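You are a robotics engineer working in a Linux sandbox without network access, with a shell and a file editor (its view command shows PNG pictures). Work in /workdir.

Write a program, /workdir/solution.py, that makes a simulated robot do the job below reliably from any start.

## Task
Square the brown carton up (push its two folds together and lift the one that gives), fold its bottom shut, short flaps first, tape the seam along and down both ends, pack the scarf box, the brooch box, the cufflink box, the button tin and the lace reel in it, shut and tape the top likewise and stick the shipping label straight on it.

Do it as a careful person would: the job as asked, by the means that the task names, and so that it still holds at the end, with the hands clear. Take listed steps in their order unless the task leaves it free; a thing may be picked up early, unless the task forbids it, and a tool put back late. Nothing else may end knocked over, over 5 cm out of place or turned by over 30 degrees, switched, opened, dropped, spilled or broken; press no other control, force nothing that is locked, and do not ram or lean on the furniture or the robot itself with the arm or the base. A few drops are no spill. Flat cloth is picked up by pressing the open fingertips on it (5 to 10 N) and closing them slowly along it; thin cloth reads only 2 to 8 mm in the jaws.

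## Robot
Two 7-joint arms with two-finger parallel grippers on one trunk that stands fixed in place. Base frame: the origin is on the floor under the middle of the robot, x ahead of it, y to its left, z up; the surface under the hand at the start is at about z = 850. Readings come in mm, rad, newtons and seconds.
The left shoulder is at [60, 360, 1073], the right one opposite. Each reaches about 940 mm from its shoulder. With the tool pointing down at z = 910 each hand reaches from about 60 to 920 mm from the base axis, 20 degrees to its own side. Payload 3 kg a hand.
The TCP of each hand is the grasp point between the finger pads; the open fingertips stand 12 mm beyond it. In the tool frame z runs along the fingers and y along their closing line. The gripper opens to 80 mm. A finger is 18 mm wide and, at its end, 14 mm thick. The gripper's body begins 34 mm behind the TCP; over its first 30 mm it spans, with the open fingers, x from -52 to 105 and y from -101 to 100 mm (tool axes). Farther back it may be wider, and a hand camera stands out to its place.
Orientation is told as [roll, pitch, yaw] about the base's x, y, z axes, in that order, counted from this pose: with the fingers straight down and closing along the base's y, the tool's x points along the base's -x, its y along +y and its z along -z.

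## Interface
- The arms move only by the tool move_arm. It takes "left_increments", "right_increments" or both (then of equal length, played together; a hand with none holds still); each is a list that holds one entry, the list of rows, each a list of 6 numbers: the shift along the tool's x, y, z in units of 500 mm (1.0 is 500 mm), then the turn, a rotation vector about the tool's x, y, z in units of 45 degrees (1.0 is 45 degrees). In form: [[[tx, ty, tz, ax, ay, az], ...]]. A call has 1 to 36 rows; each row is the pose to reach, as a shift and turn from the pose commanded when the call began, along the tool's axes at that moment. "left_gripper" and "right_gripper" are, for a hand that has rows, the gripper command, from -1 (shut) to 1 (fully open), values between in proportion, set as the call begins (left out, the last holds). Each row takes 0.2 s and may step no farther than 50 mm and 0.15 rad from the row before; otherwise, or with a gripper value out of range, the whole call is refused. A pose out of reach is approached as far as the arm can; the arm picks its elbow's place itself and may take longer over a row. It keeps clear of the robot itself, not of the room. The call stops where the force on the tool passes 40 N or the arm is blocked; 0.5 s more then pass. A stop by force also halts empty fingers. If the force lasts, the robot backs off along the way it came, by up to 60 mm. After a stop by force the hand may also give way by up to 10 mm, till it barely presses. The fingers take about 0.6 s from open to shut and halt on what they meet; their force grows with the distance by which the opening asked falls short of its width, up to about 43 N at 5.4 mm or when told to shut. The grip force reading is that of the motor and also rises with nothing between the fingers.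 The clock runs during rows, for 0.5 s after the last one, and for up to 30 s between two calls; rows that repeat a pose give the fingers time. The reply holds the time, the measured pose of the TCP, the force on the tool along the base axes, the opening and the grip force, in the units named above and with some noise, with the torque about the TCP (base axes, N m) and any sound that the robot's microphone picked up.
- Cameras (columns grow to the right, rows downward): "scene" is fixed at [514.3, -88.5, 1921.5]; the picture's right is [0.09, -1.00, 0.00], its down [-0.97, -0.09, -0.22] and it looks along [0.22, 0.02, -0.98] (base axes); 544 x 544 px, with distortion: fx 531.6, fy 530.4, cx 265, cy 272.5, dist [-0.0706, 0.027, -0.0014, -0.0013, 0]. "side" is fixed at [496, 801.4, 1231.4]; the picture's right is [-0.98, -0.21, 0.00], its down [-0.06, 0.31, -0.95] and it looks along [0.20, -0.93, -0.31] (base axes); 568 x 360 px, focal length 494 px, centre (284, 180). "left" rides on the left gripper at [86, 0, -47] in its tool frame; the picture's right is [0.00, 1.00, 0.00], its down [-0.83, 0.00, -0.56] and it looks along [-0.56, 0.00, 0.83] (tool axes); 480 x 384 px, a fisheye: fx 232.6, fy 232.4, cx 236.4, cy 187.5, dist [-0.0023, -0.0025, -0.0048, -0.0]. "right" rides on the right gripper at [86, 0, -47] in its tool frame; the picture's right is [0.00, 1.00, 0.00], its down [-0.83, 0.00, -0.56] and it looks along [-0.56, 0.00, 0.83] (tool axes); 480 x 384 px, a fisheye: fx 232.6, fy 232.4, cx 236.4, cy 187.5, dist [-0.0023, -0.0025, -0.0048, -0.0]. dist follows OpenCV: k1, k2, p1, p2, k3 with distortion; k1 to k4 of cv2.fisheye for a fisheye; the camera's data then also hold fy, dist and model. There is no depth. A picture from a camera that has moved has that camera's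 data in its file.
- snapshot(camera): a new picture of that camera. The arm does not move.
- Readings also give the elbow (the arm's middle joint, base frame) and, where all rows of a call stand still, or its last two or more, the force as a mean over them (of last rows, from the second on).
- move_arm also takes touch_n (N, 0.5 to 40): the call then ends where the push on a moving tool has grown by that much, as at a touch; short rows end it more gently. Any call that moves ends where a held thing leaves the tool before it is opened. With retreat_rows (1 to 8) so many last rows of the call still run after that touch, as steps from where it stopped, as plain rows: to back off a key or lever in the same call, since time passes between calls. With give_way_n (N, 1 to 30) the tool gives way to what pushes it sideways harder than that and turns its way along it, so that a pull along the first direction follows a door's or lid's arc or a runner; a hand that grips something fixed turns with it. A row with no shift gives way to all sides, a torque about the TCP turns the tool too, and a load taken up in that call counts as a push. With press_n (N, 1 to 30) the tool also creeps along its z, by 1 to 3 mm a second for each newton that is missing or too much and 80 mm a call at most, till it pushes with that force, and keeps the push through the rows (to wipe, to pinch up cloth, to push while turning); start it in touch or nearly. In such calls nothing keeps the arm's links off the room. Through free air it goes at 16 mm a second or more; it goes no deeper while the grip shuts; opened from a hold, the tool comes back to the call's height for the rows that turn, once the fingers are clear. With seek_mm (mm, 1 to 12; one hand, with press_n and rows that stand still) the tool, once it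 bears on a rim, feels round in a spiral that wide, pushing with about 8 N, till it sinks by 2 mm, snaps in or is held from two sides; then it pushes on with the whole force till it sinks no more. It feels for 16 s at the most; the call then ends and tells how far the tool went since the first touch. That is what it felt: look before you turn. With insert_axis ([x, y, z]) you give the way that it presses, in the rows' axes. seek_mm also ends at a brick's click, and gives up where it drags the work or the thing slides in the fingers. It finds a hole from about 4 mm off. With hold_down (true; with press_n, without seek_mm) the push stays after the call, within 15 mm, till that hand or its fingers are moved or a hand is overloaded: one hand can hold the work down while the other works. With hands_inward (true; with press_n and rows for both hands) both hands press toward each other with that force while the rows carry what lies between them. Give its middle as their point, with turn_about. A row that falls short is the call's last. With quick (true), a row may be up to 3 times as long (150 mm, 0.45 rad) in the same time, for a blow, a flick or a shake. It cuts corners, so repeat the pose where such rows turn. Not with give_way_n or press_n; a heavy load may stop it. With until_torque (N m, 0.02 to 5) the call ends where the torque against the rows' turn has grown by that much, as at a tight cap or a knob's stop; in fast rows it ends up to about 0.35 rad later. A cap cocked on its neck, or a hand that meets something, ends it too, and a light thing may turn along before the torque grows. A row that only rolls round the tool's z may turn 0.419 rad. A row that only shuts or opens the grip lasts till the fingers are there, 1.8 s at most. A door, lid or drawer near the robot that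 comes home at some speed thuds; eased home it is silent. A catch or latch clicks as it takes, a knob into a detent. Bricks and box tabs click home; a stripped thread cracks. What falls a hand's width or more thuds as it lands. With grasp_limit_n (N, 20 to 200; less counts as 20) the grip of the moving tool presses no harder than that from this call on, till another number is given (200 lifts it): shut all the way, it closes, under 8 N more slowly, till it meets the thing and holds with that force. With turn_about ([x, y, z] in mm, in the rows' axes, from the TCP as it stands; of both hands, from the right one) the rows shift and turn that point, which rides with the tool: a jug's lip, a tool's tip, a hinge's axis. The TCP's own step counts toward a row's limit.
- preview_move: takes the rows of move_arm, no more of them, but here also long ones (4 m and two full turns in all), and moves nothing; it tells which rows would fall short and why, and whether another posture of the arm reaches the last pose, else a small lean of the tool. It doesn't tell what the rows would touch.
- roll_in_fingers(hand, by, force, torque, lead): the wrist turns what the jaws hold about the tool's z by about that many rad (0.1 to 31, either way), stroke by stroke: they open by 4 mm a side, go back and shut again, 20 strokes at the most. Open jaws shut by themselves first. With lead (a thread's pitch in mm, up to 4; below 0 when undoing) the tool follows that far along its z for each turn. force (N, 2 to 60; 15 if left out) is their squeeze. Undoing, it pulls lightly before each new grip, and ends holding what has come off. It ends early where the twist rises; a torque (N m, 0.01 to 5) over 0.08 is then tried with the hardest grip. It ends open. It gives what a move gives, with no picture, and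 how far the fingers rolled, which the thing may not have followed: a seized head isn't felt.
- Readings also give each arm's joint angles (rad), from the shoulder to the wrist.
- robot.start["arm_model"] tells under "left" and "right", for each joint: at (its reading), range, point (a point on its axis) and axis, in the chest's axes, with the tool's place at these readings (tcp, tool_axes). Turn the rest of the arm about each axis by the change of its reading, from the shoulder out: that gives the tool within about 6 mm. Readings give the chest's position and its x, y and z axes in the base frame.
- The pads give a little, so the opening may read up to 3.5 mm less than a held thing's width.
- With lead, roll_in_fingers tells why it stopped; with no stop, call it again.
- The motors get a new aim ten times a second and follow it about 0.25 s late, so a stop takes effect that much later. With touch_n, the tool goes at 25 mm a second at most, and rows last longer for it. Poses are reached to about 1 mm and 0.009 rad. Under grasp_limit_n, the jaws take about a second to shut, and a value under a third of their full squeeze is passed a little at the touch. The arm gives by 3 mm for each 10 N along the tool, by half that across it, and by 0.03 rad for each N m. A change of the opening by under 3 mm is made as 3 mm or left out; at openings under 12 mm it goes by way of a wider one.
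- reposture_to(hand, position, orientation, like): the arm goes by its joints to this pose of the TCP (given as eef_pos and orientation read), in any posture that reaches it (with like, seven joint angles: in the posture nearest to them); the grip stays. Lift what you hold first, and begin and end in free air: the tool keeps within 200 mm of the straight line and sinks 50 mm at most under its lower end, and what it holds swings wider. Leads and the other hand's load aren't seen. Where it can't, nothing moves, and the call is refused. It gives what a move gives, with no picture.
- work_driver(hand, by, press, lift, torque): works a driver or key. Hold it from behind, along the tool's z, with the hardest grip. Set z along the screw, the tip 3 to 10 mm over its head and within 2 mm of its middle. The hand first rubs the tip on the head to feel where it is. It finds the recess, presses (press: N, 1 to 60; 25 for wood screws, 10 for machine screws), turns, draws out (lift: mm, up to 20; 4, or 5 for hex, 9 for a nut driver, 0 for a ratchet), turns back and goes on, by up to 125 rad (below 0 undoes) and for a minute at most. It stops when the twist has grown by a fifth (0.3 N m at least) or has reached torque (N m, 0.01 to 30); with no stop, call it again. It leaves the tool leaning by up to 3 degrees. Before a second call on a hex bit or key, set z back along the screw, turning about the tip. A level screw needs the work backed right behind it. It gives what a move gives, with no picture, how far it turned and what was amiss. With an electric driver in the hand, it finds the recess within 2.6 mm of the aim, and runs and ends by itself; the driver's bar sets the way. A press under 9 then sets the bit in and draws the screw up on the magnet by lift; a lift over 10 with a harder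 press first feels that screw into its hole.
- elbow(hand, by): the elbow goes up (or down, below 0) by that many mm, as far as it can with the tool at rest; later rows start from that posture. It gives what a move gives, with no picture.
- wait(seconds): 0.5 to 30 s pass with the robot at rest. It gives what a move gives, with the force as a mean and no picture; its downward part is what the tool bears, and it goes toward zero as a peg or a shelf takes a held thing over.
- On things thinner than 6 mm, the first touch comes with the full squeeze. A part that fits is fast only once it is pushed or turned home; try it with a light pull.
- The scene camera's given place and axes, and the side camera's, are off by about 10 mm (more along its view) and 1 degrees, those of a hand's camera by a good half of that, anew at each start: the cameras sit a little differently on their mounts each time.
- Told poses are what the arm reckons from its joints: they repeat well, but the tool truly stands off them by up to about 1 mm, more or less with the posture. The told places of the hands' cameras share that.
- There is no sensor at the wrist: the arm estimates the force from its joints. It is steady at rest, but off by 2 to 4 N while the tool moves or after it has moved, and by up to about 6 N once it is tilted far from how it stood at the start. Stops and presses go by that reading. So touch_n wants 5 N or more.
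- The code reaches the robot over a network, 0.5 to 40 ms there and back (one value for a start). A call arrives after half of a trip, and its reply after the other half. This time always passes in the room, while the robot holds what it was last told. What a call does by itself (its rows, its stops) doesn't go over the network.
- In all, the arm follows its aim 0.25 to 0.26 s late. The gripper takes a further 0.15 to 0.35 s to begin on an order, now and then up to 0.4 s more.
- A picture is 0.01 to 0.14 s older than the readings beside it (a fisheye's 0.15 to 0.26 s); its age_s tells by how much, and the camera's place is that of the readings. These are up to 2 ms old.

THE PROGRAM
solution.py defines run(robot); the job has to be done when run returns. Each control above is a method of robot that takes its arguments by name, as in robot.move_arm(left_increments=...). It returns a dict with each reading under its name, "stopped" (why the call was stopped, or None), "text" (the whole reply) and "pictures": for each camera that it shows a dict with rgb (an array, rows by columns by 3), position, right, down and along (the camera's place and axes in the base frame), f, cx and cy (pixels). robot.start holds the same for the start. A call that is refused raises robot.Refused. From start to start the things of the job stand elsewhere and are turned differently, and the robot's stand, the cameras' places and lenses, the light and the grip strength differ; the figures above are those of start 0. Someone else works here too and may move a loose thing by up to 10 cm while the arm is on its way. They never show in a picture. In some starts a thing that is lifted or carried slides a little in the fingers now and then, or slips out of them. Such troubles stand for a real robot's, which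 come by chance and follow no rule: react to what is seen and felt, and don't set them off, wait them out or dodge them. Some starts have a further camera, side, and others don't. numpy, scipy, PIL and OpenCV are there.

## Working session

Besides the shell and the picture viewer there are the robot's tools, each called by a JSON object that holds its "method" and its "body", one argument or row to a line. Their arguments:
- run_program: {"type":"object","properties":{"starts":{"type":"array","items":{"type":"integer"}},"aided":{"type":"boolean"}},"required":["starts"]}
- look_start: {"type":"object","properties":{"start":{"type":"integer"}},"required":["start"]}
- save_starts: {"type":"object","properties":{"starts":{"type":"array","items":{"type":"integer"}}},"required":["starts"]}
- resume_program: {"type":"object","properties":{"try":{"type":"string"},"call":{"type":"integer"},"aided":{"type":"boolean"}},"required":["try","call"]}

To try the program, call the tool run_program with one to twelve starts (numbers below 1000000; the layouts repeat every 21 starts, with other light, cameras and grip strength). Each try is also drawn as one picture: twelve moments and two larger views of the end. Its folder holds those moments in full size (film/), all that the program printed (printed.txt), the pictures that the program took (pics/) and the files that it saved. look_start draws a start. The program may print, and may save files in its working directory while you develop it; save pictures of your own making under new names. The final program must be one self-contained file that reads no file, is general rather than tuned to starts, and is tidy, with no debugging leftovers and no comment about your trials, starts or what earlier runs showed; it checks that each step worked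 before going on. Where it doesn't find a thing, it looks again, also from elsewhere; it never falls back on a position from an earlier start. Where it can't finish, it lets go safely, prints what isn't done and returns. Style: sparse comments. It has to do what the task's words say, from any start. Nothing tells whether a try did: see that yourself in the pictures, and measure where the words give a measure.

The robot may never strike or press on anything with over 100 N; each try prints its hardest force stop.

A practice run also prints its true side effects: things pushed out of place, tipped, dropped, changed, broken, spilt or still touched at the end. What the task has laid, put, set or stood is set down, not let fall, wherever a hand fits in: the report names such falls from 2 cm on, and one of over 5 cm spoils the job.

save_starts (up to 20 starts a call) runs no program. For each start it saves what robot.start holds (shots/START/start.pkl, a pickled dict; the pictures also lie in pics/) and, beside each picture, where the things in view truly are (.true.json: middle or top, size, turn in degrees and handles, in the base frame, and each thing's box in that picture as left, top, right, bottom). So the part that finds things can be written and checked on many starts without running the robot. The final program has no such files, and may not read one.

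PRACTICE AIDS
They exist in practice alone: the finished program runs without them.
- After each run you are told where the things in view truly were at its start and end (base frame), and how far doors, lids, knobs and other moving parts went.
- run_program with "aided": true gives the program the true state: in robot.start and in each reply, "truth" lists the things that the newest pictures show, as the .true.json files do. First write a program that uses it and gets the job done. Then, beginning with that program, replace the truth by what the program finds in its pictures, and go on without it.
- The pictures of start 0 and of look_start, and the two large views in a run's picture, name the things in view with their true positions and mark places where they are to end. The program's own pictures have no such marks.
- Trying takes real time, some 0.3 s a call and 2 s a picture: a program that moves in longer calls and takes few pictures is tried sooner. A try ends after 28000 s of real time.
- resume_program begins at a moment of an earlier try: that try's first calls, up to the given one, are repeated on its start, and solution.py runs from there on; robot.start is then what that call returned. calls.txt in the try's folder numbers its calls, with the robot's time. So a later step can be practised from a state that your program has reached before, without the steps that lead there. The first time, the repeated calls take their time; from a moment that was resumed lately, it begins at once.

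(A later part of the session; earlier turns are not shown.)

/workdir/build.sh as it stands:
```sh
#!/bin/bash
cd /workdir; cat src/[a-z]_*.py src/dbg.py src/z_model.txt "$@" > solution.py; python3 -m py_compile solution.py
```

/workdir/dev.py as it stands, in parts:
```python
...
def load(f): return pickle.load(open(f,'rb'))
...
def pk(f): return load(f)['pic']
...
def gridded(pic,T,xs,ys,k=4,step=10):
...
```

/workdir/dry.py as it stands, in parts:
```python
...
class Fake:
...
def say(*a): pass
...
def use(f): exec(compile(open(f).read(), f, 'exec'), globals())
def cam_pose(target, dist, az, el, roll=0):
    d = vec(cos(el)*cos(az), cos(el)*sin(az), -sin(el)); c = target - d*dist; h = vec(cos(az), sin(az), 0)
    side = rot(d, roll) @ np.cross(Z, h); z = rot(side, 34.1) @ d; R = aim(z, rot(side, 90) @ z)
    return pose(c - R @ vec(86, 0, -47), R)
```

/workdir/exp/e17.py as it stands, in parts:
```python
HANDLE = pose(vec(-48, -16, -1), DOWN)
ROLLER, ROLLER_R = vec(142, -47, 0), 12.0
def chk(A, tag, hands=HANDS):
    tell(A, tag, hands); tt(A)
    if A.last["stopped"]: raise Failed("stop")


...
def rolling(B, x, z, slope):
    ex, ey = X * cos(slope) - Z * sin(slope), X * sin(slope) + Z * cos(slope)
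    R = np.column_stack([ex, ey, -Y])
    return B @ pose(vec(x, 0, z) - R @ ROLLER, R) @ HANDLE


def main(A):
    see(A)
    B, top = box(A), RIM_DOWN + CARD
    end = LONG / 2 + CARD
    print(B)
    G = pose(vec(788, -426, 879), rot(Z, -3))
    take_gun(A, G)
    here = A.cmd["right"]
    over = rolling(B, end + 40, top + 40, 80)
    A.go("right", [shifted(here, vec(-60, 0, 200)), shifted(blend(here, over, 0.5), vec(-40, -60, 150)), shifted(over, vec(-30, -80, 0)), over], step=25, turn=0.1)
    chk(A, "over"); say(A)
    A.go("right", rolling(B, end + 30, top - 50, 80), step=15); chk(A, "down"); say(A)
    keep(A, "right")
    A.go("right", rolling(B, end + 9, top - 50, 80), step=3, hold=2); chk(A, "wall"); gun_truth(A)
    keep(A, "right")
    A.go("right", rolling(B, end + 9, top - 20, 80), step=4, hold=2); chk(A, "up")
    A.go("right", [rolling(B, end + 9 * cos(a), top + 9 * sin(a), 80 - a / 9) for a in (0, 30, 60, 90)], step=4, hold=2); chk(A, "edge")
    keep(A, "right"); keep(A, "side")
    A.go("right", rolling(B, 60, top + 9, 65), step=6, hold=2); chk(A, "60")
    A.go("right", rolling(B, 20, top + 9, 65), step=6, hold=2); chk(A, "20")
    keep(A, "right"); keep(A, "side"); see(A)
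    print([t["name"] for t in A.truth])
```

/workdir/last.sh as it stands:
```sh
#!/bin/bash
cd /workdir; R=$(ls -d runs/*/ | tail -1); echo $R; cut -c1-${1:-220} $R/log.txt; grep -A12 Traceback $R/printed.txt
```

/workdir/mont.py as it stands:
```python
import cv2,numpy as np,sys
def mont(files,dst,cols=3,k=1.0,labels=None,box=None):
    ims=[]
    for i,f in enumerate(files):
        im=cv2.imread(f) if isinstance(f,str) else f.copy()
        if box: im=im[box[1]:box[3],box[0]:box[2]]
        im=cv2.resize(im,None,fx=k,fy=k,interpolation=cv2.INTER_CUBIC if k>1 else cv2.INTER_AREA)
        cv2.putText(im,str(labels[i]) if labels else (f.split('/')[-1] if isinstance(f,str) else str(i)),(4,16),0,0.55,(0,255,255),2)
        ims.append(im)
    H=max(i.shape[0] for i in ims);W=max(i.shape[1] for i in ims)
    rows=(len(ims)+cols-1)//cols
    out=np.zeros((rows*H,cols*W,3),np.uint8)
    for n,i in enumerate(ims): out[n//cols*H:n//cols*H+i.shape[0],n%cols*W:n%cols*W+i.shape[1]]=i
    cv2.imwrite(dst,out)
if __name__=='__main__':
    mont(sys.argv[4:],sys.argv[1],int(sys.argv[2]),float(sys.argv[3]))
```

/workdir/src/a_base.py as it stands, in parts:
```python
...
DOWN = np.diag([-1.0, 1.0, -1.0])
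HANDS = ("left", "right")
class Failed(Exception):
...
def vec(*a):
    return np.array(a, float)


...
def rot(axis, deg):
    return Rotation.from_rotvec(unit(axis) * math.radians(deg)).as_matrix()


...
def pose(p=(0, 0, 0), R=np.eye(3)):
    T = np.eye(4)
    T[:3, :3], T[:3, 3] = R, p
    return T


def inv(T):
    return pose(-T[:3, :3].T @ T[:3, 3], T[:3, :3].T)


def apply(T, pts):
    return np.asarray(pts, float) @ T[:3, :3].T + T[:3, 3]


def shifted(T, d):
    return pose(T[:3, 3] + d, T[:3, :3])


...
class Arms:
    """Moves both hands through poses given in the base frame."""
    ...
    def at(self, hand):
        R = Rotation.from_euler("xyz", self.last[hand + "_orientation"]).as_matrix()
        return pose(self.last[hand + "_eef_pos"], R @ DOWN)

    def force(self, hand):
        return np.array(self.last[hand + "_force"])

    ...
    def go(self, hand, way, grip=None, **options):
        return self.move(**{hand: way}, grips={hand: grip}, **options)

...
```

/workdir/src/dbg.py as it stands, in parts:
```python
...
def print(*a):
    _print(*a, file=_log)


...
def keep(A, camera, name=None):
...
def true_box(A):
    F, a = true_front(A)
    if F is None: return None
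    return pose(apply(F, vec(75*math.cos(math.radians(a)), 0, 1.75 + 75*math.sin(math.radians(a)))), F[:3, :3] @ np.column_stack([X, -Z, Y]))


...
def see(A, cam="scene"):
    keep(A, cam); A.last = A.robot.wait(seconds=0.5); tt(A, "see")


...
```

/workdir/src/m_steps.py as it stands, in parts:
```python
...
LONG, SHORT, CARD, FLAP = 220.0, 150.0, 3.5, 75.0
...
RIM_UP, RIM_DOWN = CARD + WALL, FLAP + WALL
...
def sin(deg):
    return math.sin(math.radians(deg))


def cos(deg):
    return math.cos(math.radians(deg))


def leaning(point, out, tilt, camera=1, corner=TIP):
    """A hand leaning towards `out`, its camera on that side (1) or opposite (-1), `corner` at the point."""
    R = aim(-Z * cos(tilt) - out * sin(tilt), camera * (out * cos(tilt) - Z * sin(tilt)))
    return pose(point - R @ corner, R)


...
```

View /workdir/v/a.png

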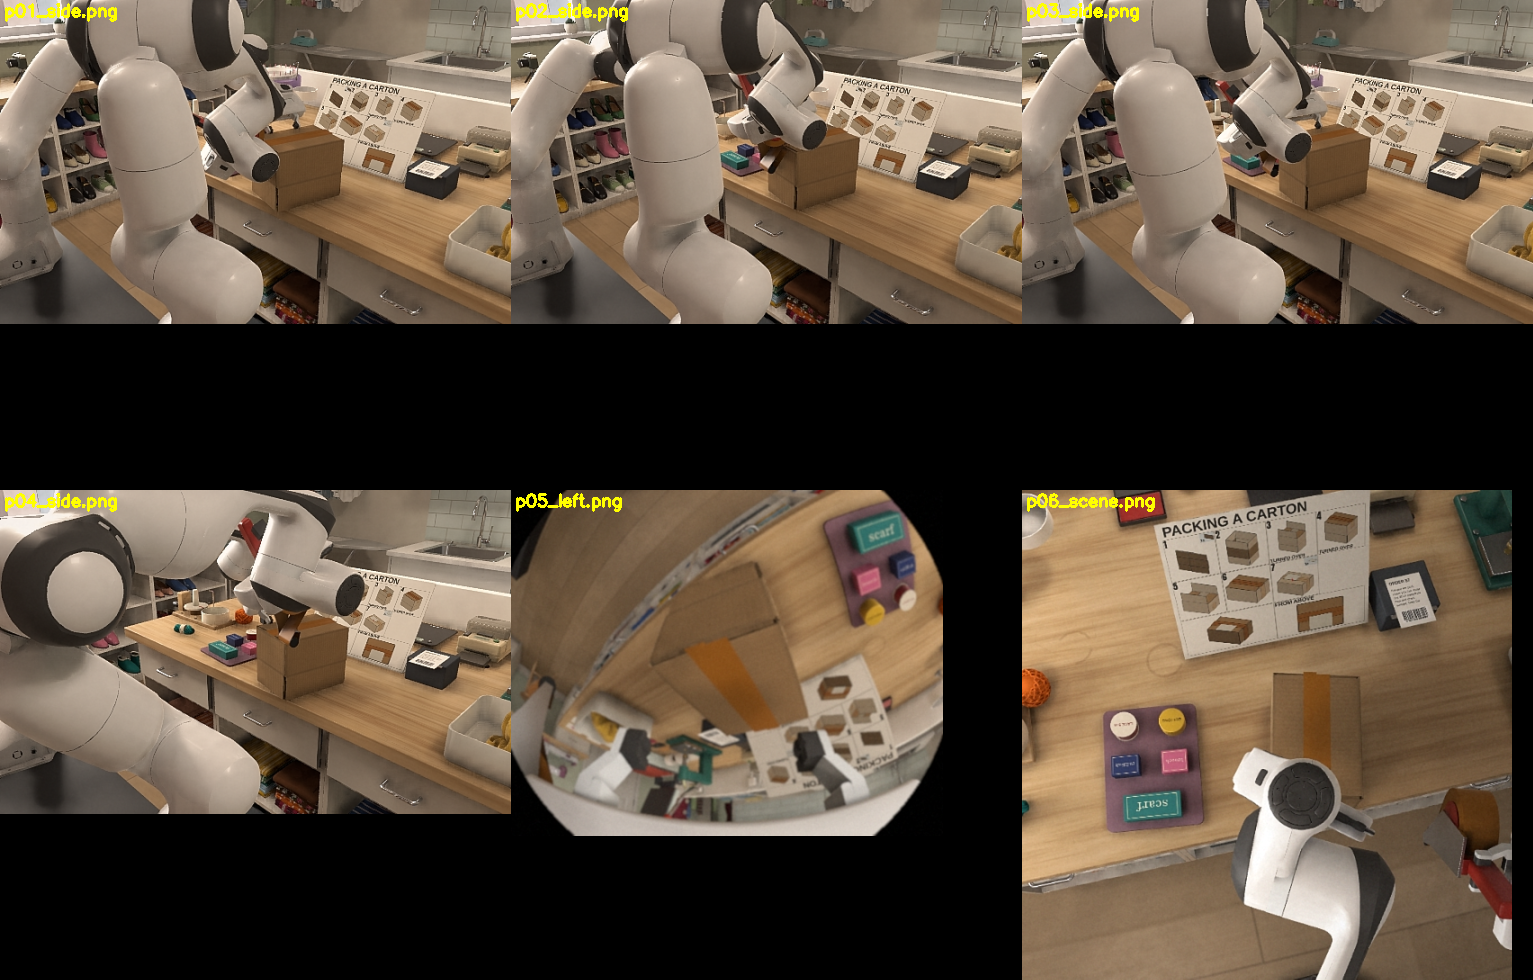

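```bash
cd /workdir && ./last.sh 170 | cut -c1-110 | grep -v "^\[ 0" | paste - - | sed 's/t=.*| r//; s/b\[L.*\] at//' | cut -c1-150; python3 up.py 2>/dev/null; cat up.py; python3 - <<'EOF'
import cv2,numpy as np
R='/workdir/runs/042_start2/'
a=cv2.imread(R+'p05_left.png')[60:300,120:360]; b=cv2.imread(R+'p02_side.png')[110:250,240:400]; c=cv2.imread(R+'p04_side.png')[110:250,240:400]
ims=[cv2.resize(i,(int(i.shape[1]*520/i.shape[0]),520),interpolation=cv2.INTER_CUBIC) for i in (a,b,c)]
cv2.imwrite('/workdir/v/a.png',np.hstack(ims))
EOF
```

```text
runs/042_start2/	[aside]  [ 671  -28 1225] e0.2/0.01 F[-3.3  
       wall=88  [701.1 -38.2 976.3] yaw -16.9 v[   0    0 -100]	[press]  [ 671  -28 1225] e0.2/0.00 F[-2.7  
       wall=88  [701.1 -38.2 976.3] yaw -16.9 v[   0    0 -100]	[-40]  [ 592   -5 1217] e1.0/0.01 F[-2.   5.
       wall=88  [701.1 -38.2 976.3] yaw -16.9 v[   0    0 -100]	[end]  [ 486   28 1195] e0.9/0.02 F[-2.1  4.
       wall=88  [701.1 -38.2 976.3] yaw -16.9 v[   0    0 -100]	[edge]  [ 453   38 1166] e2.0/0.02 F[-2.   5
       wall=88  [701.1 -38.2 976.3] yaw -16.9 v[   0    0 -100]	[20]  [ 452   38 1145] e1.6/0.02 F[-2.3  6. 
       wall=88  [701.1 -38.2 976.3] yaw -16.9 v[   0    0 -100]	[45]  [ 452   38 1120] e1.8/0.02 F[-2.7  6.6
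       wall=88  [701.1 -38.2 976.3] yaw -16.9 v[   0    0 -100]	[70]  [ 452   38 1095] e1.9/0.02 F[-3.   5.7
       wall=88  [701.1 -38.2 976.3] yaw -16.9 v[   0    0 -100]	[45]  [ 476   32 1117] e2.5/0.01 F[-3.3  7. 
       wall=88  [701.1 -38.2 976.3] yaw -16.9 v[   0    0 -100]	[52]  [ 494   26 1130] e3.8/0.02 F[-8.9  7.4
       wall=88  [703.6 -38.8 976.4] yaw -16.3 v[   0    0 -100]	[57]  [ 508   22 1138] e4.0/0.02 F[-8.8  7.8
       wall=88  [708.3 -40.5 976.3] yaw -15.0 v[   0    0 -100]	[62]  [ 524   18 1145] e4.2/0.02 F[-11.3   7
       wall=88  [714.4 -41.8 976.4] yaw -14.2 v[   0    0 -100]	[67]  [ 538   14 1150] e6.0/0.02 F[-10.5   6
       wall=88  [719.  -42.5 976.3] yaw -13.6 v[   0    0 -100]	[off]  [ 475   32 1134] e1.6/0.02 F[-1.4  6.
       wall=88  [718.9 -42.5 976.3] yaw -13.6 v[   0    0 -100]	[away]  [ 432 -166 1269] e1.2/0.01 F[-3.   6
       wall=88  [719.  -42.5 976.3] yaw -13.6 v[   0    0 -100]	[free]  [ 432 -165 1269] e1.4/0.01 F[-2.2  6
       wall=88  [718.9 -42.5 976.3] yaw -13.6 v[   0    0 -100]
['brown carton', 'scarf box', 'brown carton inside', 'brooch box', 'cufflink box', 'button tin', 'lace reel', 	
import sys,cv2
def up(src,dst,box=None,k=2):
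    im=cv2.imread(src)
    if box: im=im[box[1]:box[3],box[0]:box[2]]
    cv2.imwrite(dst,cv2.resize(im,None,fx=k,fy=k,interpolation=cv2.INTER_CUBIC))
if __name__=='__main__':
    a=sys.argv
    up(a[1],a[2],tuple(map(int,a[4:8])) if len(a)>4 else None,float(a[3]))
```

View /workdir/v/a.png

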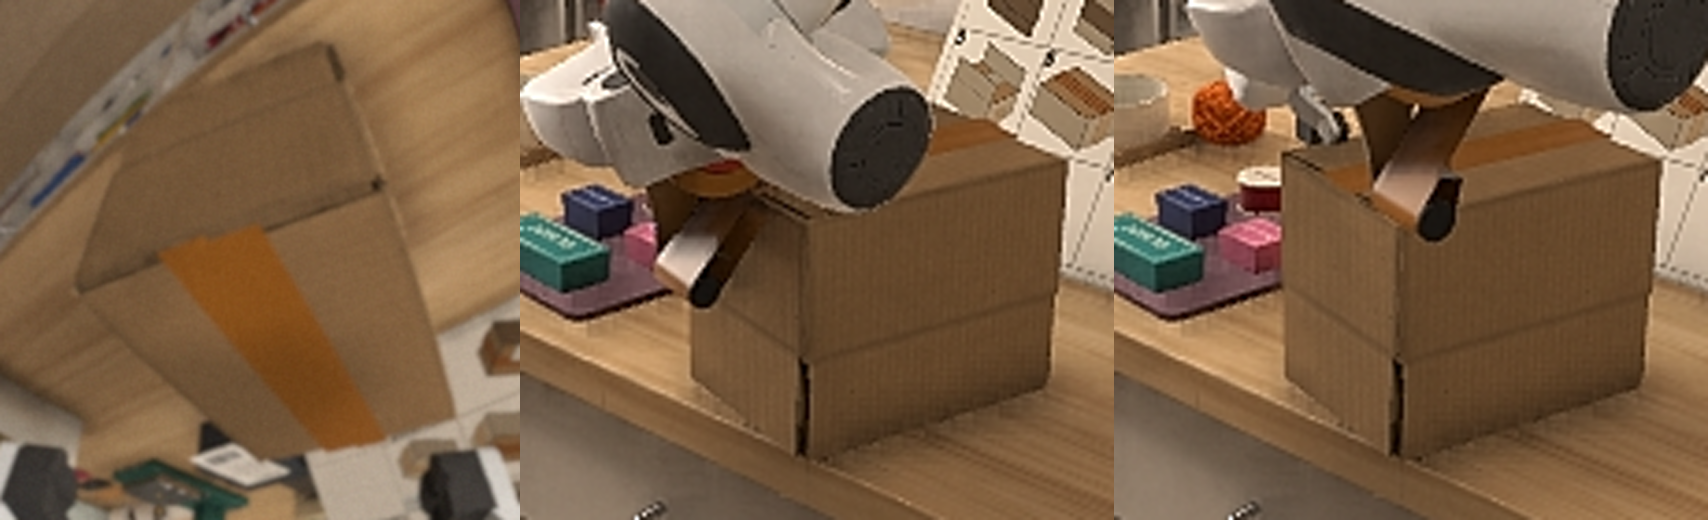

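```bash
cd /workdir && tail -28 runs/042_start2/calls.txt | head -8; python3 - <<'EOF'
s=open('/workdir/exp/e17.py').read()
head=s[:s.index('def main')]
open('/workdir/exp/e19.py','w').write(head+'''def main(A):
    B, top = pose(vec(701.1, -38.2, 850), rot(Z, -16.9)), RIM_DOWN + CARD
    end = LONG / 2 + CARD
    ahead, side = B[:3, 0], B[:3, 1]
    def aside(z): return leaning(apply(B, vec(-10, 62, top + z)), side, 55, corner=vec(9, 0, 12))
    def rl(tag):
        G = inv(B) @ A.at("right") @ inv(HANDLE); p = apply(G, ROLLER) - vec(-end, 0, top)
        b = inv(B) @ true_box(A)
        print(tag, "roller", p, "F", A.force("right") @ B[:3, :3], "L", A.force("left") @ B[:3, :3], "box", b[:2, 3], [l for l in A.last["text"].split("\\n") if "heard" in l])
        if A.last["stopped"]: raise Failed("stop")
    A.go("left", aside(-7), step=5, hold=1); rl("press")
    for x, a in ((-80, 52), (-100, 47), (-108, 45)):
        A.go("right", rolling(B, x, top + 8, a), step=6, hold=1); rl(x)
    for a in (25, 50, 75, 90):
        A.go("right", rolling(B, -end + 5 - 8 * sin(a), top - 2 + 9 * cos(a), 45 - a / 9), step=3, hold=1); rl(f"edge {a}")
    for d in (10, 20, 40, 60):
        A.go("right", rolling(B, -end - 3, top - d, 35), step=4, hold=1); rl(d)
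    for d in (12, 20, 30, 40, 60, 90):
        A.go("right", rolling(B, -end - d, top - 60, 35), step=5, hold=1); rl(f"off {d}")
    A.go("right", [rolling(B, -end - 90, top, 45), shifted(rolling(B, -end - 60, top + 60, 60), -200 * side)], step=15, hold=1); rl("away")
    keep(A, "side")
    A.go("left", aside(60), step=15); chk(A, "free")
    A.go("left", cam_pose(apply(B, vec(-90, 0, top)), 200, -30, 40)); keep(A, "left"); see(A)
''')
EOF
./build.sh exp/e19.py
```

```text
129 239.4 s snapshot
130 239.5 s snapshot
131 239.5 s snapshot
132 240.8 s wait
133 244.7 s move_arm
134 246.4 s move_arm
135 250.0 s move_arm
136 254.5 s move_arm
```

{"method": "resume_program", "body": {
  "try": "042_start2",
  "call": 135,
  "aided": true
}}

```text
start 2: the program ran to its end; ended at 288 s after 25 calls; force stops 0; side effects: pc gun is still touched; picture: runs/043_start2/film.png
truly, at the start (base frame, mm): brown carton middle [715.0, -15.0, 852.0], turned -95.0 degrees; scarf box middle [686.0, 278.0, 872.0], turned 83.0 degrees; brown carton inside top [671.0, -11.0, 928.0], turned -95.0 degrees; brooch box middle [765.0, 220.0, 871.0], turned 83.0 degrees; cufflink box middle [776.0, 315.0, 873.0], turned 83.0 degrees; button tin middle [847.0, 210.0, 873.0], turned 83.0 degrees; lace reel middle [859.0, 305.0, 873.0], turned 83.0 degrees; shipping label middle [984.0, -318.0, 925.0], turned -89.0 degrees; brown carton back bottom flap middle [615.0, -157.0, 861.0], turned to 0.0 degrees (shut 90.0, open 0.0); brown carton right bottom flap middle [616.0, -192.0, 854.0], turned to -0.0 degrees (shut 90.0, open 0.0); brown carton back wall middle [703.0, -164.0, 861.0], turned to 178.0 degrees (shut 90.0, open 0.0); brown carton right wall middle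 [701.0, -199.0, 854.0], turned to 2.0 degrees (shut 90.0, open 0.0); brown carton front bottom flap middle [627.0, -8.0, 852.0], turned to 0.0 degrees (shut 90.0, open 0.0); brown carton left bottom flap middle [633.0, 27.0, 858.0], turned to 0.0 degrees (shut 90.0, open 0.0); brown carton back top flap middle [792.0, -171.0, 861.0], turned to 0.0 degrees (shut 90.0, open 0.0); brown carton left wall middle [718.0, 20.0, 858.0], turned to 2.0 degrees (shut 90.0, open 0.0)
truly, at the end (base frame, mm): brown carton middle [677.0, -111.0, 976.0], turned -17.0 degrees; scarf box middle [686.0, 278.0, 872.0], turned 83.0 degrees; brown carton inside top [700.0, -38.0, 1021.0], turned -17.0 degrees; brooch box middle [765.0, 220.0, 871.0], turned 83.0 degrees; cufflink box middle [776.0, 315.0, 873.0], turned 83.0 degrees; button tin middle [847.0, 210.0, 873.0], turned 83.0 degrees; lace reel middle [859.0, 305.0, 873.0], turned 83.0 degrees; shipping label middle [984.0, -318.0, 925.0], turned -89.0 degrees; red tape gun middle [450.0, -171.0, 1238.0], turned -16.0 degrees; brown carton left bottom flap middle [631.0, -18.0, 1023.0], turned to 90.0 degrees (shut 90.0, open 0.0); brown carton left wall middle [594.0, -5.0, 976.0], turned to 88.5 degrees (shut 90.0, open 0.0); brown carton back bottom flap middle [714.0, -2.0, 1027.0], turned to 90.3 degrees (shut 90.0, open 0.0); brown carton front bottom flap middle [688.0, -74.0, 1027.0], turned to 90.2 degrees (shut 90.0, open 0.0); brown carton back wall middle [725.0, 35.0, 976.0], turned to 91.5 degrees (shut 90.0, open 0.0); brown carton left top flap middle [594.0, -5.0, 892.0], turned to 0.0 degrees (shut 90.0, open 0.0); brown carton right bottom flap middle [772.0, -59.0, 1023.0], turned to 90.0 degrees (shut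 90.0, open 0.0)
truly, parts that move: brown carton back bottom flap turns from 90 (shut) to 0 (open) degrees: 0 at the start, 0 to 90.3 on the way, 90.3 at the end; brown carton right bottom flap turns from 90 (shut) to 0 (open) degrees: -0 at the start, -0 to 90 on the way, 90 at the end; brown carton back wall turns from 90 (shut) to 0 (open) degrees: 178 at the start, 91.5 to 178 on the way, 91.5 at the end; brown carton right wall turns from 90 (shut) to 0 (open) degrees: 2 at the start, 2 to 2 on the way, 2 at the end; brown carton front bottom flap turns from 90 (shut) to 0 (open) degrees: 0 at the start, 0 to 90.3 on the way, 90.2 at the end; brown carton left bottom flap turns from 90 (shut) to 0 (open) degrees: 0 at the start, 0 to 90 on the way, 90 at the end; brown carton back top flap turns from 90 (shut) to 0 (open) degrees: 0 at the start, 0 to 0.7 on the way, 0.7 at the end; brown carton left wall turns from 90 (shut) to 0 (open) degrees: 2 at the start, 2 to 88.5 on the way, 88.5 at the end
```

```bash
cd /workdir && ./last.sh 170; R=$(ls -d runs/*/ | tail -1); python3 mont.py v/a.png 2 1.3 $R/p01*.png $R/p02*.png
```

```text
runs/043_start2/
press roller [74.4 -0.1  9.7] F [-3.3  4.2 -0.8] L [ 1.9 -1.5 20.9] box [-0. -0.] []
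-80 roller [35.4 -0.5  9.9] F [-0.8  5.1  0.7] L [ 2.  -1.5 20.8] box [-0. -0.] ['heard: rip']
-100 roller [14.7 -0.6 10.1] F [-2.8  5.9 -0.2] L [ 2.  -1.6 20.9] box [-0. -0.] ['heard: rip']
-108 roller [ 6.  -0.3  9.8] F [-2.2  4.2 -1.7] L [ 1.9 -1.5 20.8] box [-0. -0.] []
edge 25 roller [-3.5  0.1  3.8] F [-8.2  4.4 -0.7] L [ 2.1 -1.4 20.5] box [-0. -0.] []
edge 50 roller [-5.4  1.2  2.5] F [-6.8  5.1 -0.9] L [ 2.1 -1.4 20.6] box [-0.1  0.1] []
edge 75 roller [-9.1 -0.4 -6.9] F [-5.3  5.1 -6.2] L [ 2.1 -1.4 20.7] box [-0.1  0.1] ['heard: rip']
edge 90 roller [-8.9  0.7 -7.4] F [-6.8  4.8 -6.9] L [ 2.1 -1.4 20.7] box [-0.1  0.1] []
10 roller [ -8.9   1.1 -14.4] F [-7.1  5.7 -6.5] L [ 2.1 -1.4 20.7] box [-0.1  0.1] []
20 roller [ -8.8   0.4 -25.2] F [-7.   5.  -6.7] L [ 2.1 -1.4 20.7] box [0.  0.1] []
40 roller [ -8.6   1.3 -44.4] F [-7.4  5.4 -6.5] L [ 2.1 -1.4 20.7] box [0.  0.1] []
60 roller [ -8.8   0.8 -64.2] F [-6.8  5.6 -5.8] L [ 2.1 -1.4 20.7] box [0.  0.1] []
off 12 roller [-15.7   1.1 -61.9] F [-2.3  4.9 -6.8] L [ 2.1 -1.4 20.9] box [0.  0.1] []
off 20 roller [-22.4   0.8 -60.2] F [-3.5  5.2 -6.7] L [ 2.2 -1.3 20.5] box [0.  0.1] []
off 30 roller [-31.9   0.5 -59.9] F [-3.   5.3 -7.1] L [ 2.1 -1.4 20.9] box [0.  0.1] []
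off 40 roller [-42.3   0.9 -59.9] F [-3.   4.5 -6.5] L [ 2.1 -1.4 20.8] box [0.  0.1] []
off 60 roller [-62.    1.1 -59.7] F [-3.2  5.2 -6.9] L [ 2.3 -1.3 20.7] box [0.  0.1] []
off 90 roller [-91.9   0.3 -59.6] F [-3.4  5.  -7.5] L [ 2.6 -1.2 21. ] box [0.  0.1] ['heard: snap']
away roller [ -60.2 -199.4   59.8] F [-4.8  4.8 -8. ] L [ 2.3 -2.1 20.8] box [0.  0.1] []
[free] t=283.8 | l [ 710   28 1097] e6.9/0.01 F[ 1.9 -2.1 -0.7] w80.0 | r [ 414 -159 1270] e2.1/0.01 F[-2.9  6.2 -7.7] w22.0
       wall=88 b[L90 R90 F90 B90] t[- - - B1] at [701.1 -38.1 976.3] yaw -17.0 v[   0    0 -100]
      see wall=88 b[L90 R90 F90 B90] t[L0 - - -] at [701.1 -38.1 976.3] yaw -17.0 v[   0    0 -100]
```

View /workdir/v/a.png

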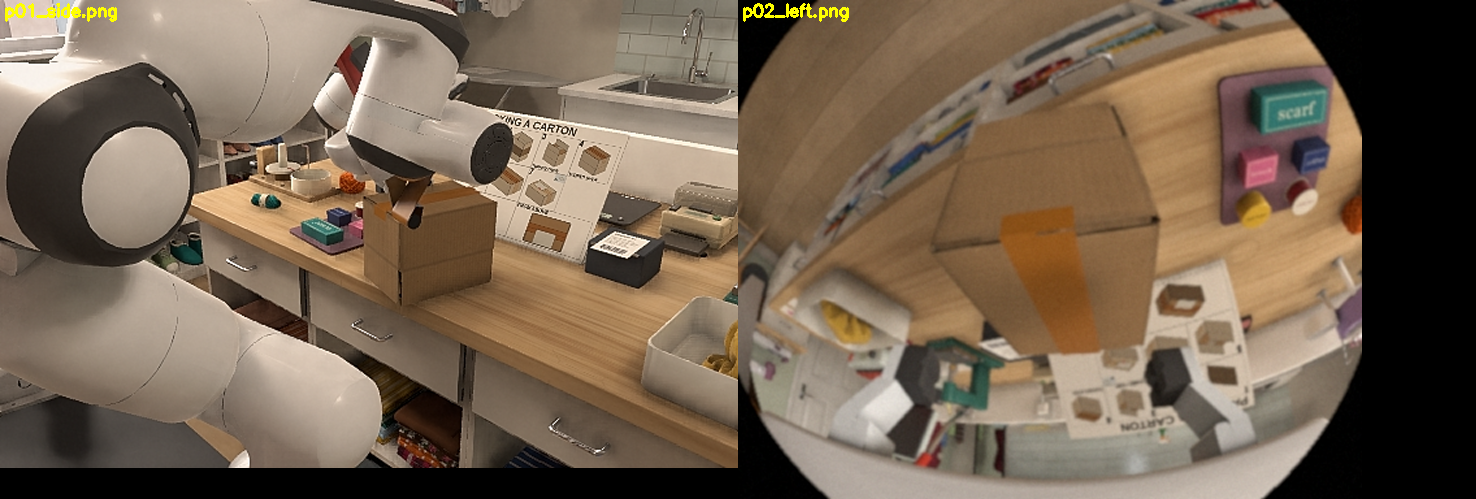

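```bash
cd /workdir && python3 - <<'EOF'
exec(open('dev.py').read())
pic=pk('runs/043_start2/p02_left.pkl')
B=pose(vec(701.1,-38.1,850),rot(Z,-17))
W=B@pose(vec(-113.5,0,179.9),np.column_stack([-Y,Z,-X]))
a=gridded(pic,W,(-90,90),(-110,20),k=3)
b=gridded(pic,B@pose(vec(0,0,179.9)),(-130,130),(-90,90),k=3)[:, :]
b=cv2.resize(b,None,fx=390/b.shape[0],fy=390/b.shape[0])
p=pk('runs/042_start2/p06_scene.pkl')
c=cv2.resize(p['rgb'][0:200,140:400,::-1],None,fx=4.2,fy=4.2,interpolation=cv2.INTER_CUBIC)
top=np.hstack([a,b]); w=max(top.shape[1],c.shape[1]); pad=lambda r:np.pad(r,((0,0),(0,w-r.shape[1]),(0,0)))
cv2.imwrite('v/a.png',np.vstack([pad(top),pad(c)]))
EOF
```

```text
(no output)
```

View /workdir/v/a.png

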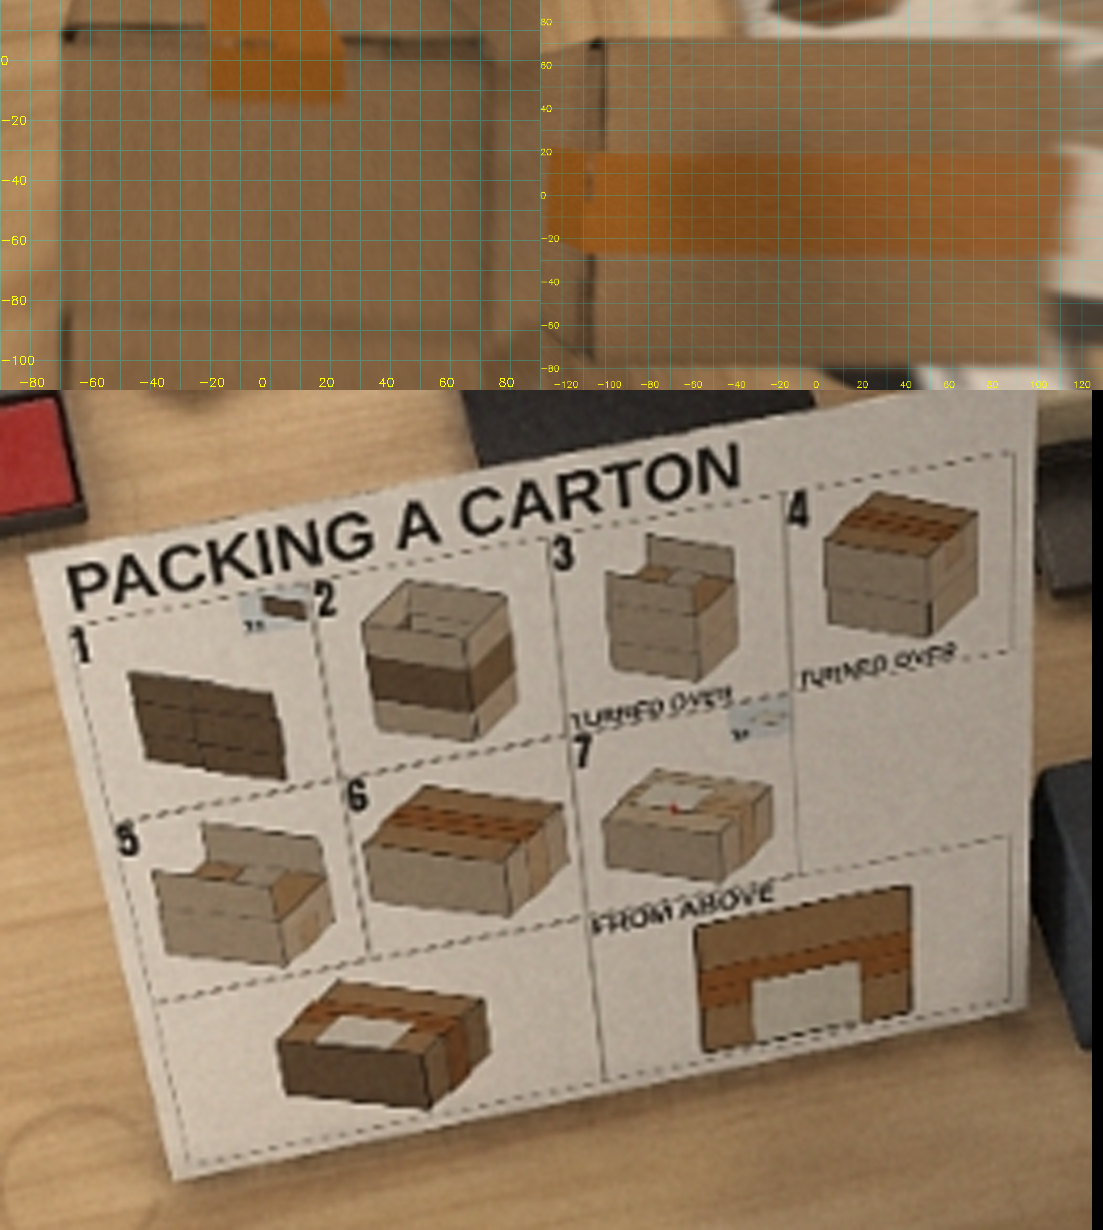

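```bash
cd /workdir && ls runs/003_start0 runs/004_start0 runs/005_start2 runs/006_start2 runs/007_start2 runs/008_start2 | grep -v pkl | tr '\n' ' '; ls v | tr '\n' ' '
```

```text
runs/003_start0: calls.txt film film.png p01_right.png p02_right.png p03_right.png p04_right.png p05_right.png p06_right.png p07_right.png p08_right.png p09_right.png p10_right.png p11_right.png p12_scene.png pics printed.txt solution.py  runs/004_start0: calls.txt film film.png log.txt p01_right.png p02_right.png p03_right.png p04_right.png p05_right.png p06_right.png p07_right.png p08_right.png p09_right.png p10_right.png p11_right.png p12_right.png pics printed.txt solution.py  runs/005_start2: calls.txt film film.png log.txt p01_right.png p02_side.png p03_left.png p04_right.png p05_side.png p06_side.png p07_side.png p08_side.png p09_side.png p10_side.png p11_side.png p12_side.png p13_side.png pics printed.txt solution.py  runs/006_start2: calls.txt film film.png log.txt p01_right.png p02_right.png p03_right.png p04_scene.png p05_side.png p06_right.png p07_side.png p08_side.png p09_side.png p10_side.png p11_side.png p12_side.png p13_side.png p14_side.png p15_side.png pics printed.txt solution.py  runs/007_start2: calls.txt film film.png log.txt p01_scene.png p02_side.png p03_right.png pics printed.txt solution.py  runs/008_start2: calls.txt film film.png log.txt p01_scene.png p02_side.png p03_side.png p04_side.png p05_side.png p06_side.png p07_side.png p08_side.png p09_side.png p10_side.png pics printed.txt solution.py a.png b.png c.png 
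```

```bash
cd /workdir && tail -26 runs/043_start2/calls.txt | tr '\n' ';'; python3 - <<'EOF'
s=open('/workdir/exp/e17.py').read()
head=s[:s.index('def main')]
open('/workdir/exp/e20.py','w').write(head+'''def main(A):
    B, top = pose(vec(701.1, -38.2, 850), rot(Z, -16.9)), RIM_DOWN + CARD
    P = lambda x, y, z, yaw: pose(vec(x, y, z), rot(Z, yaw) @ DOWN)
    G = A.at("right") @ inv(HANDLE)
    c = apply(G, vec(80, -10, 0))
    A.go("left", [P(560, 100, 1200, -20), cam_pose(c, 220, -105, 0)]); keep(A, "left"); print(G.tolist()); say(A)
    A.go("left", [P(600, 120, 1200, -60), P(740, 40, 1150, -130), P(810, -30, 1090, -170)]); keep(A, "left"); say(A)
''')
EOF
cat > t2.py <<'EOF'
exec(open('dev.py').read()); exec(open('dry.py').read())
st=load('runs/043_start2/p03_scene.pkl')['state']
A=Arms(Fake([st[h+'_joint angles'] for h in HANDS])); Fake.gun=True
use('exp/e20.py'); main(A)
EOF
python3 t2.py; ./build.sh exp/e20.py
```

```text
135 250.0 s move_arm;136 251.1 s move_arm;137 253.8 s move_arm;138 255.7 s move_arm;139 257.0 s move_arm;140 258.7 s move_arm;141 260.4 s move_arm;142 262.1 s move_arm;143 263.4 s move_arm;144 264.6 s move_arm;145 265.9 s move_arm;146 267.6 s move_arm;147 269.3 s move_arm;148 270.4 s move_arm;149 271.5 s move_arm;150 272.6 s move_arm;151 273.7 s move_arm;152 275.2 s move_arm;153 277.1 s move_arm;154 282.2 s move_arm;155 282.3 s snapshot;156 283.8 s move_arm;157 286.8 s move_arm;158 286.8 s snapshot;159 286.9 s snapshot;160 287.9 s wait;[[0.47406466882700593, 0.8319967897796372, -0.288173613584449, 449.66872309177273], [-0.13889560405808937, -0.2525258186496093, -0.9575691735267398, -170.09741946839233], [-0.8694657560498169, 0.49397576125931814, -0.0041528718975616385, 1236.9270581378626], [0.0, 0.0, 0.0, 1.0]]
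  !! left miss 57 q4 0.49 j2 0.71 [ 810.  -30. 1090.] [ 0.5  1.  -0.   0.5  0.   1.5 -2.5] main:38:A.go("left", [P(600, 120, 1200, -60), P(740, 40, 1150, -130)
```

```bash
cd /workdir && sed -i 's/P(740, 40, 1150, -130), P(810, -30, 1090, -170)/P(720, 40, 1150, -130), pose(vec(835, -25, 1065), aim(vec(.5, -.2, -.85), vec(1, -0.1, 0)))/' exp/e20.py && python3 t2.py | tail -n +2; ./build.sh exp/e20.py
```

```text
(no output)
```

{"method": "resume_program", "body": {
  "try": "043_start2",
  "call": 160,
  "aided": true
}}

```text
start 2: the program ran to its end; ended at 298 s after 4 calls; force stops 0; side effects: pc gun is still touched; picture: runs/044_start2/film.png
truly, at the start (base frame, mm): brown carton middle [715.0, -15.0, 852.0], turned -95.0 degrees; scarf box middle [686.0, 278.0, 872.0], turned 83.0 degrees; brown carton inside top [671.0, -11.0, 928.0], turned -95.0 degrees; brooch box middle [765.0, 220.0, 871.0], turned 83.0 degrees; cufflink box middle [776.0, 315.0, 873.0], turned 83.0 degrees; button tin middle [847.0, 210.0, 873.0], turned 83.0 degrees; lace reel middle [859.0, 305.0, 873.0], turned 83.0 degrees; shipping label middle [984.0, -318.0, 925.0], turned -89.0 degrees; brown carton back bottom flap middle [615.0, -157.0, 861.0], turned to 0.0 degrees (shut 90.0, open 0.0); brown carton right bottom flap middle [616.0, -192.0, 854.0], turned to -0.0 degrees (shut 90.0, open 0.0); brown carton back wall middle [703.0, -164.0, 861.0], turned to 178.0 degrees (shut 90.0, open 0.0); brown carton right wall middle [701.0, -199.0, 854.0], turned to 2.0 degrees (shut 90.0, open 0.0); brown carton front bottom flap middle [627.0, -8.0, 852.0], turned to 0.0 degrees (shut 90.0, open 0.0); brown carton left bottom flap middle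 [633.0, 27.0, 858.0], turned to 0.0 degrees (shut 90.0, open 0.0); brown carton back top flap middle [792.0, -171.0, 861.0], turned to 0.0 degrees (shut 90.0, open 0.0); brown carton left wall middle [718.0, 20.0, 858.0], turned to 2.0 degrees (shut 90.0, open 0.0)
truly, at the end (base frame, mm): brown carton middle [677.0, -111.0, 976.0], turned -17.0 degrees; scarf box middle [686.0, 278.0, 872.0], turned 83.0 degrees; brown carton inside top [700.0, -38.0, 1021.0], turned -17.0 degrees; brooch box middle [765.0, 220.0, 871.0], turned 83.0 degrees; cufflink box middle [776.0, 315.0, 873.0], turned 83.0 degrees; button tin middle [847.0, 210.0, 873.0], turned 83.0 degrees; lace reel middle [859.0, 305.0, 873.0], turned 83.0 degrees; shipping label middle [984.0, -318.0, 925.0], turned -89.0 degrees; red tape gun middle [450.0, -171.0, 1238.0], turned -16.0 degrees; brown carton right bottom flap middle [772.0, -59.0, 1023.0], turned to 90.0 degrees (shut 90.0, open 0.0); brown carton right wall middle [808.0, -70.0, 976.0], turned to 88.5 degrees (shut 90.0, open 0.0); brown carton back bottom flap middle [714.0, -2.0, 1027.0], turned to 90.3 degrees (shut 90.0, open 0.0); brown carton back wall middle [725.0, 35.0, 976.0], turned to 91.5 degrees (shut 90.0, open 0.0); brown carton front bottom flap middle [688.0, -74.0, 1027.0], turned to 90.2 degrees (shut 90.0, open 0.0); brown carton right top flap middle [808.0, -71.0, 892.0], turned to -0.0 degrees (shut 90.0, open 0.0); brown carton left bottom flap middle [631.0, -18.0, 1023.0], turned to 90.0 degrees (shut 90.0, open 0.0)
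truly, parts that move: brown carton back bottom flap turns from 90 (shut) to 0 (open) degrees: 0 at the start, 0 to 90.3 on the way, 90.3 at the end; brown carton right bottom flap turns from 90 (shut) to 0 (open) degrees: -0 at the start, -0 to 90 on the way, 90 at the end; brown carton back wall turns from 90 (shut) to 0 (open) degrees: 178 at the start, 91.5 to 178 on the way, 91.5 at the end; brown carton right wall turns from 90 (shut) to 0 (open) degrees: 2 at the start, 2 to 88.5 on the way, 88.5 at the end; brown carton front bottom flap turns from 90 (shut) to 0 (open) degrees: 0 at the start, 0 to 90.3 on the way, 90.2 at the end; brown carton left bottom flap turns from 90 (shut) to 0 (open) degrees: 0 at the start, 0 to 90 on the way, 90 at the end; brown carton back top flap turns from 90 (shut) to 0 (open) degrees: 0 at the start, 0 to 0.7 on the way, 0.7 at the end; brown carton left wall turns from 90 (shut) to 0 (open) degrees: 2 at the start, 2 to 88.5 on the way, 88.5 at the end
```

```bash
cd /workdir && ./last.sh 170 | tail -3; python3 - <<'EOF'
exec(open('dev.py').read())
R=sorted(glob.glob('runs/*/'))[-1]
d=load(R+'p01_left.pkl'); st=d['state']
T=pose(st['right_eef_pos'],Rotation.from_euler('xyz',st['right_orientation']).as_matrix()@DOWN)
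G=T@inv(pose(vec(-48,-16,-1),DOWN))
a=gridded(d['pic'],G@pose(vec(0,0,-25)),(-60,190),(-90,90),k=3)
pic=pk(R+'p02_left.pkl')
B=pose(vec(701.1,-38.1,850),rot(Z,-17))
b=gridded(pic,B@pose(vec(113.5,0,179.9),np.column_stack([Y,Z,X])),(-90,90),(-140,40),k=3)
cv2.imwrite('v/a.png',np.hstack([a,b]))
EOF
```

```text
[[0.47235802606426397, 0.8324058268028538, -0.2897903288885417, 449.70188815104177], [-0.13890243070507058, -0.25437193901564925, -0.9570794279398347, -170.7943471260336]
[ 1.1  0.  -0.6  1.9  1.1  1.2 -1.7] [ 0.2 -0.8 -0.   2.7  1.7  1.2  0.7]
[ 0.6  0.8 -0.3  1.   0.2  0.7 -2.8] [ 0.2 -0.8 -0.   2.7  1.7  1.2  0.7]
```

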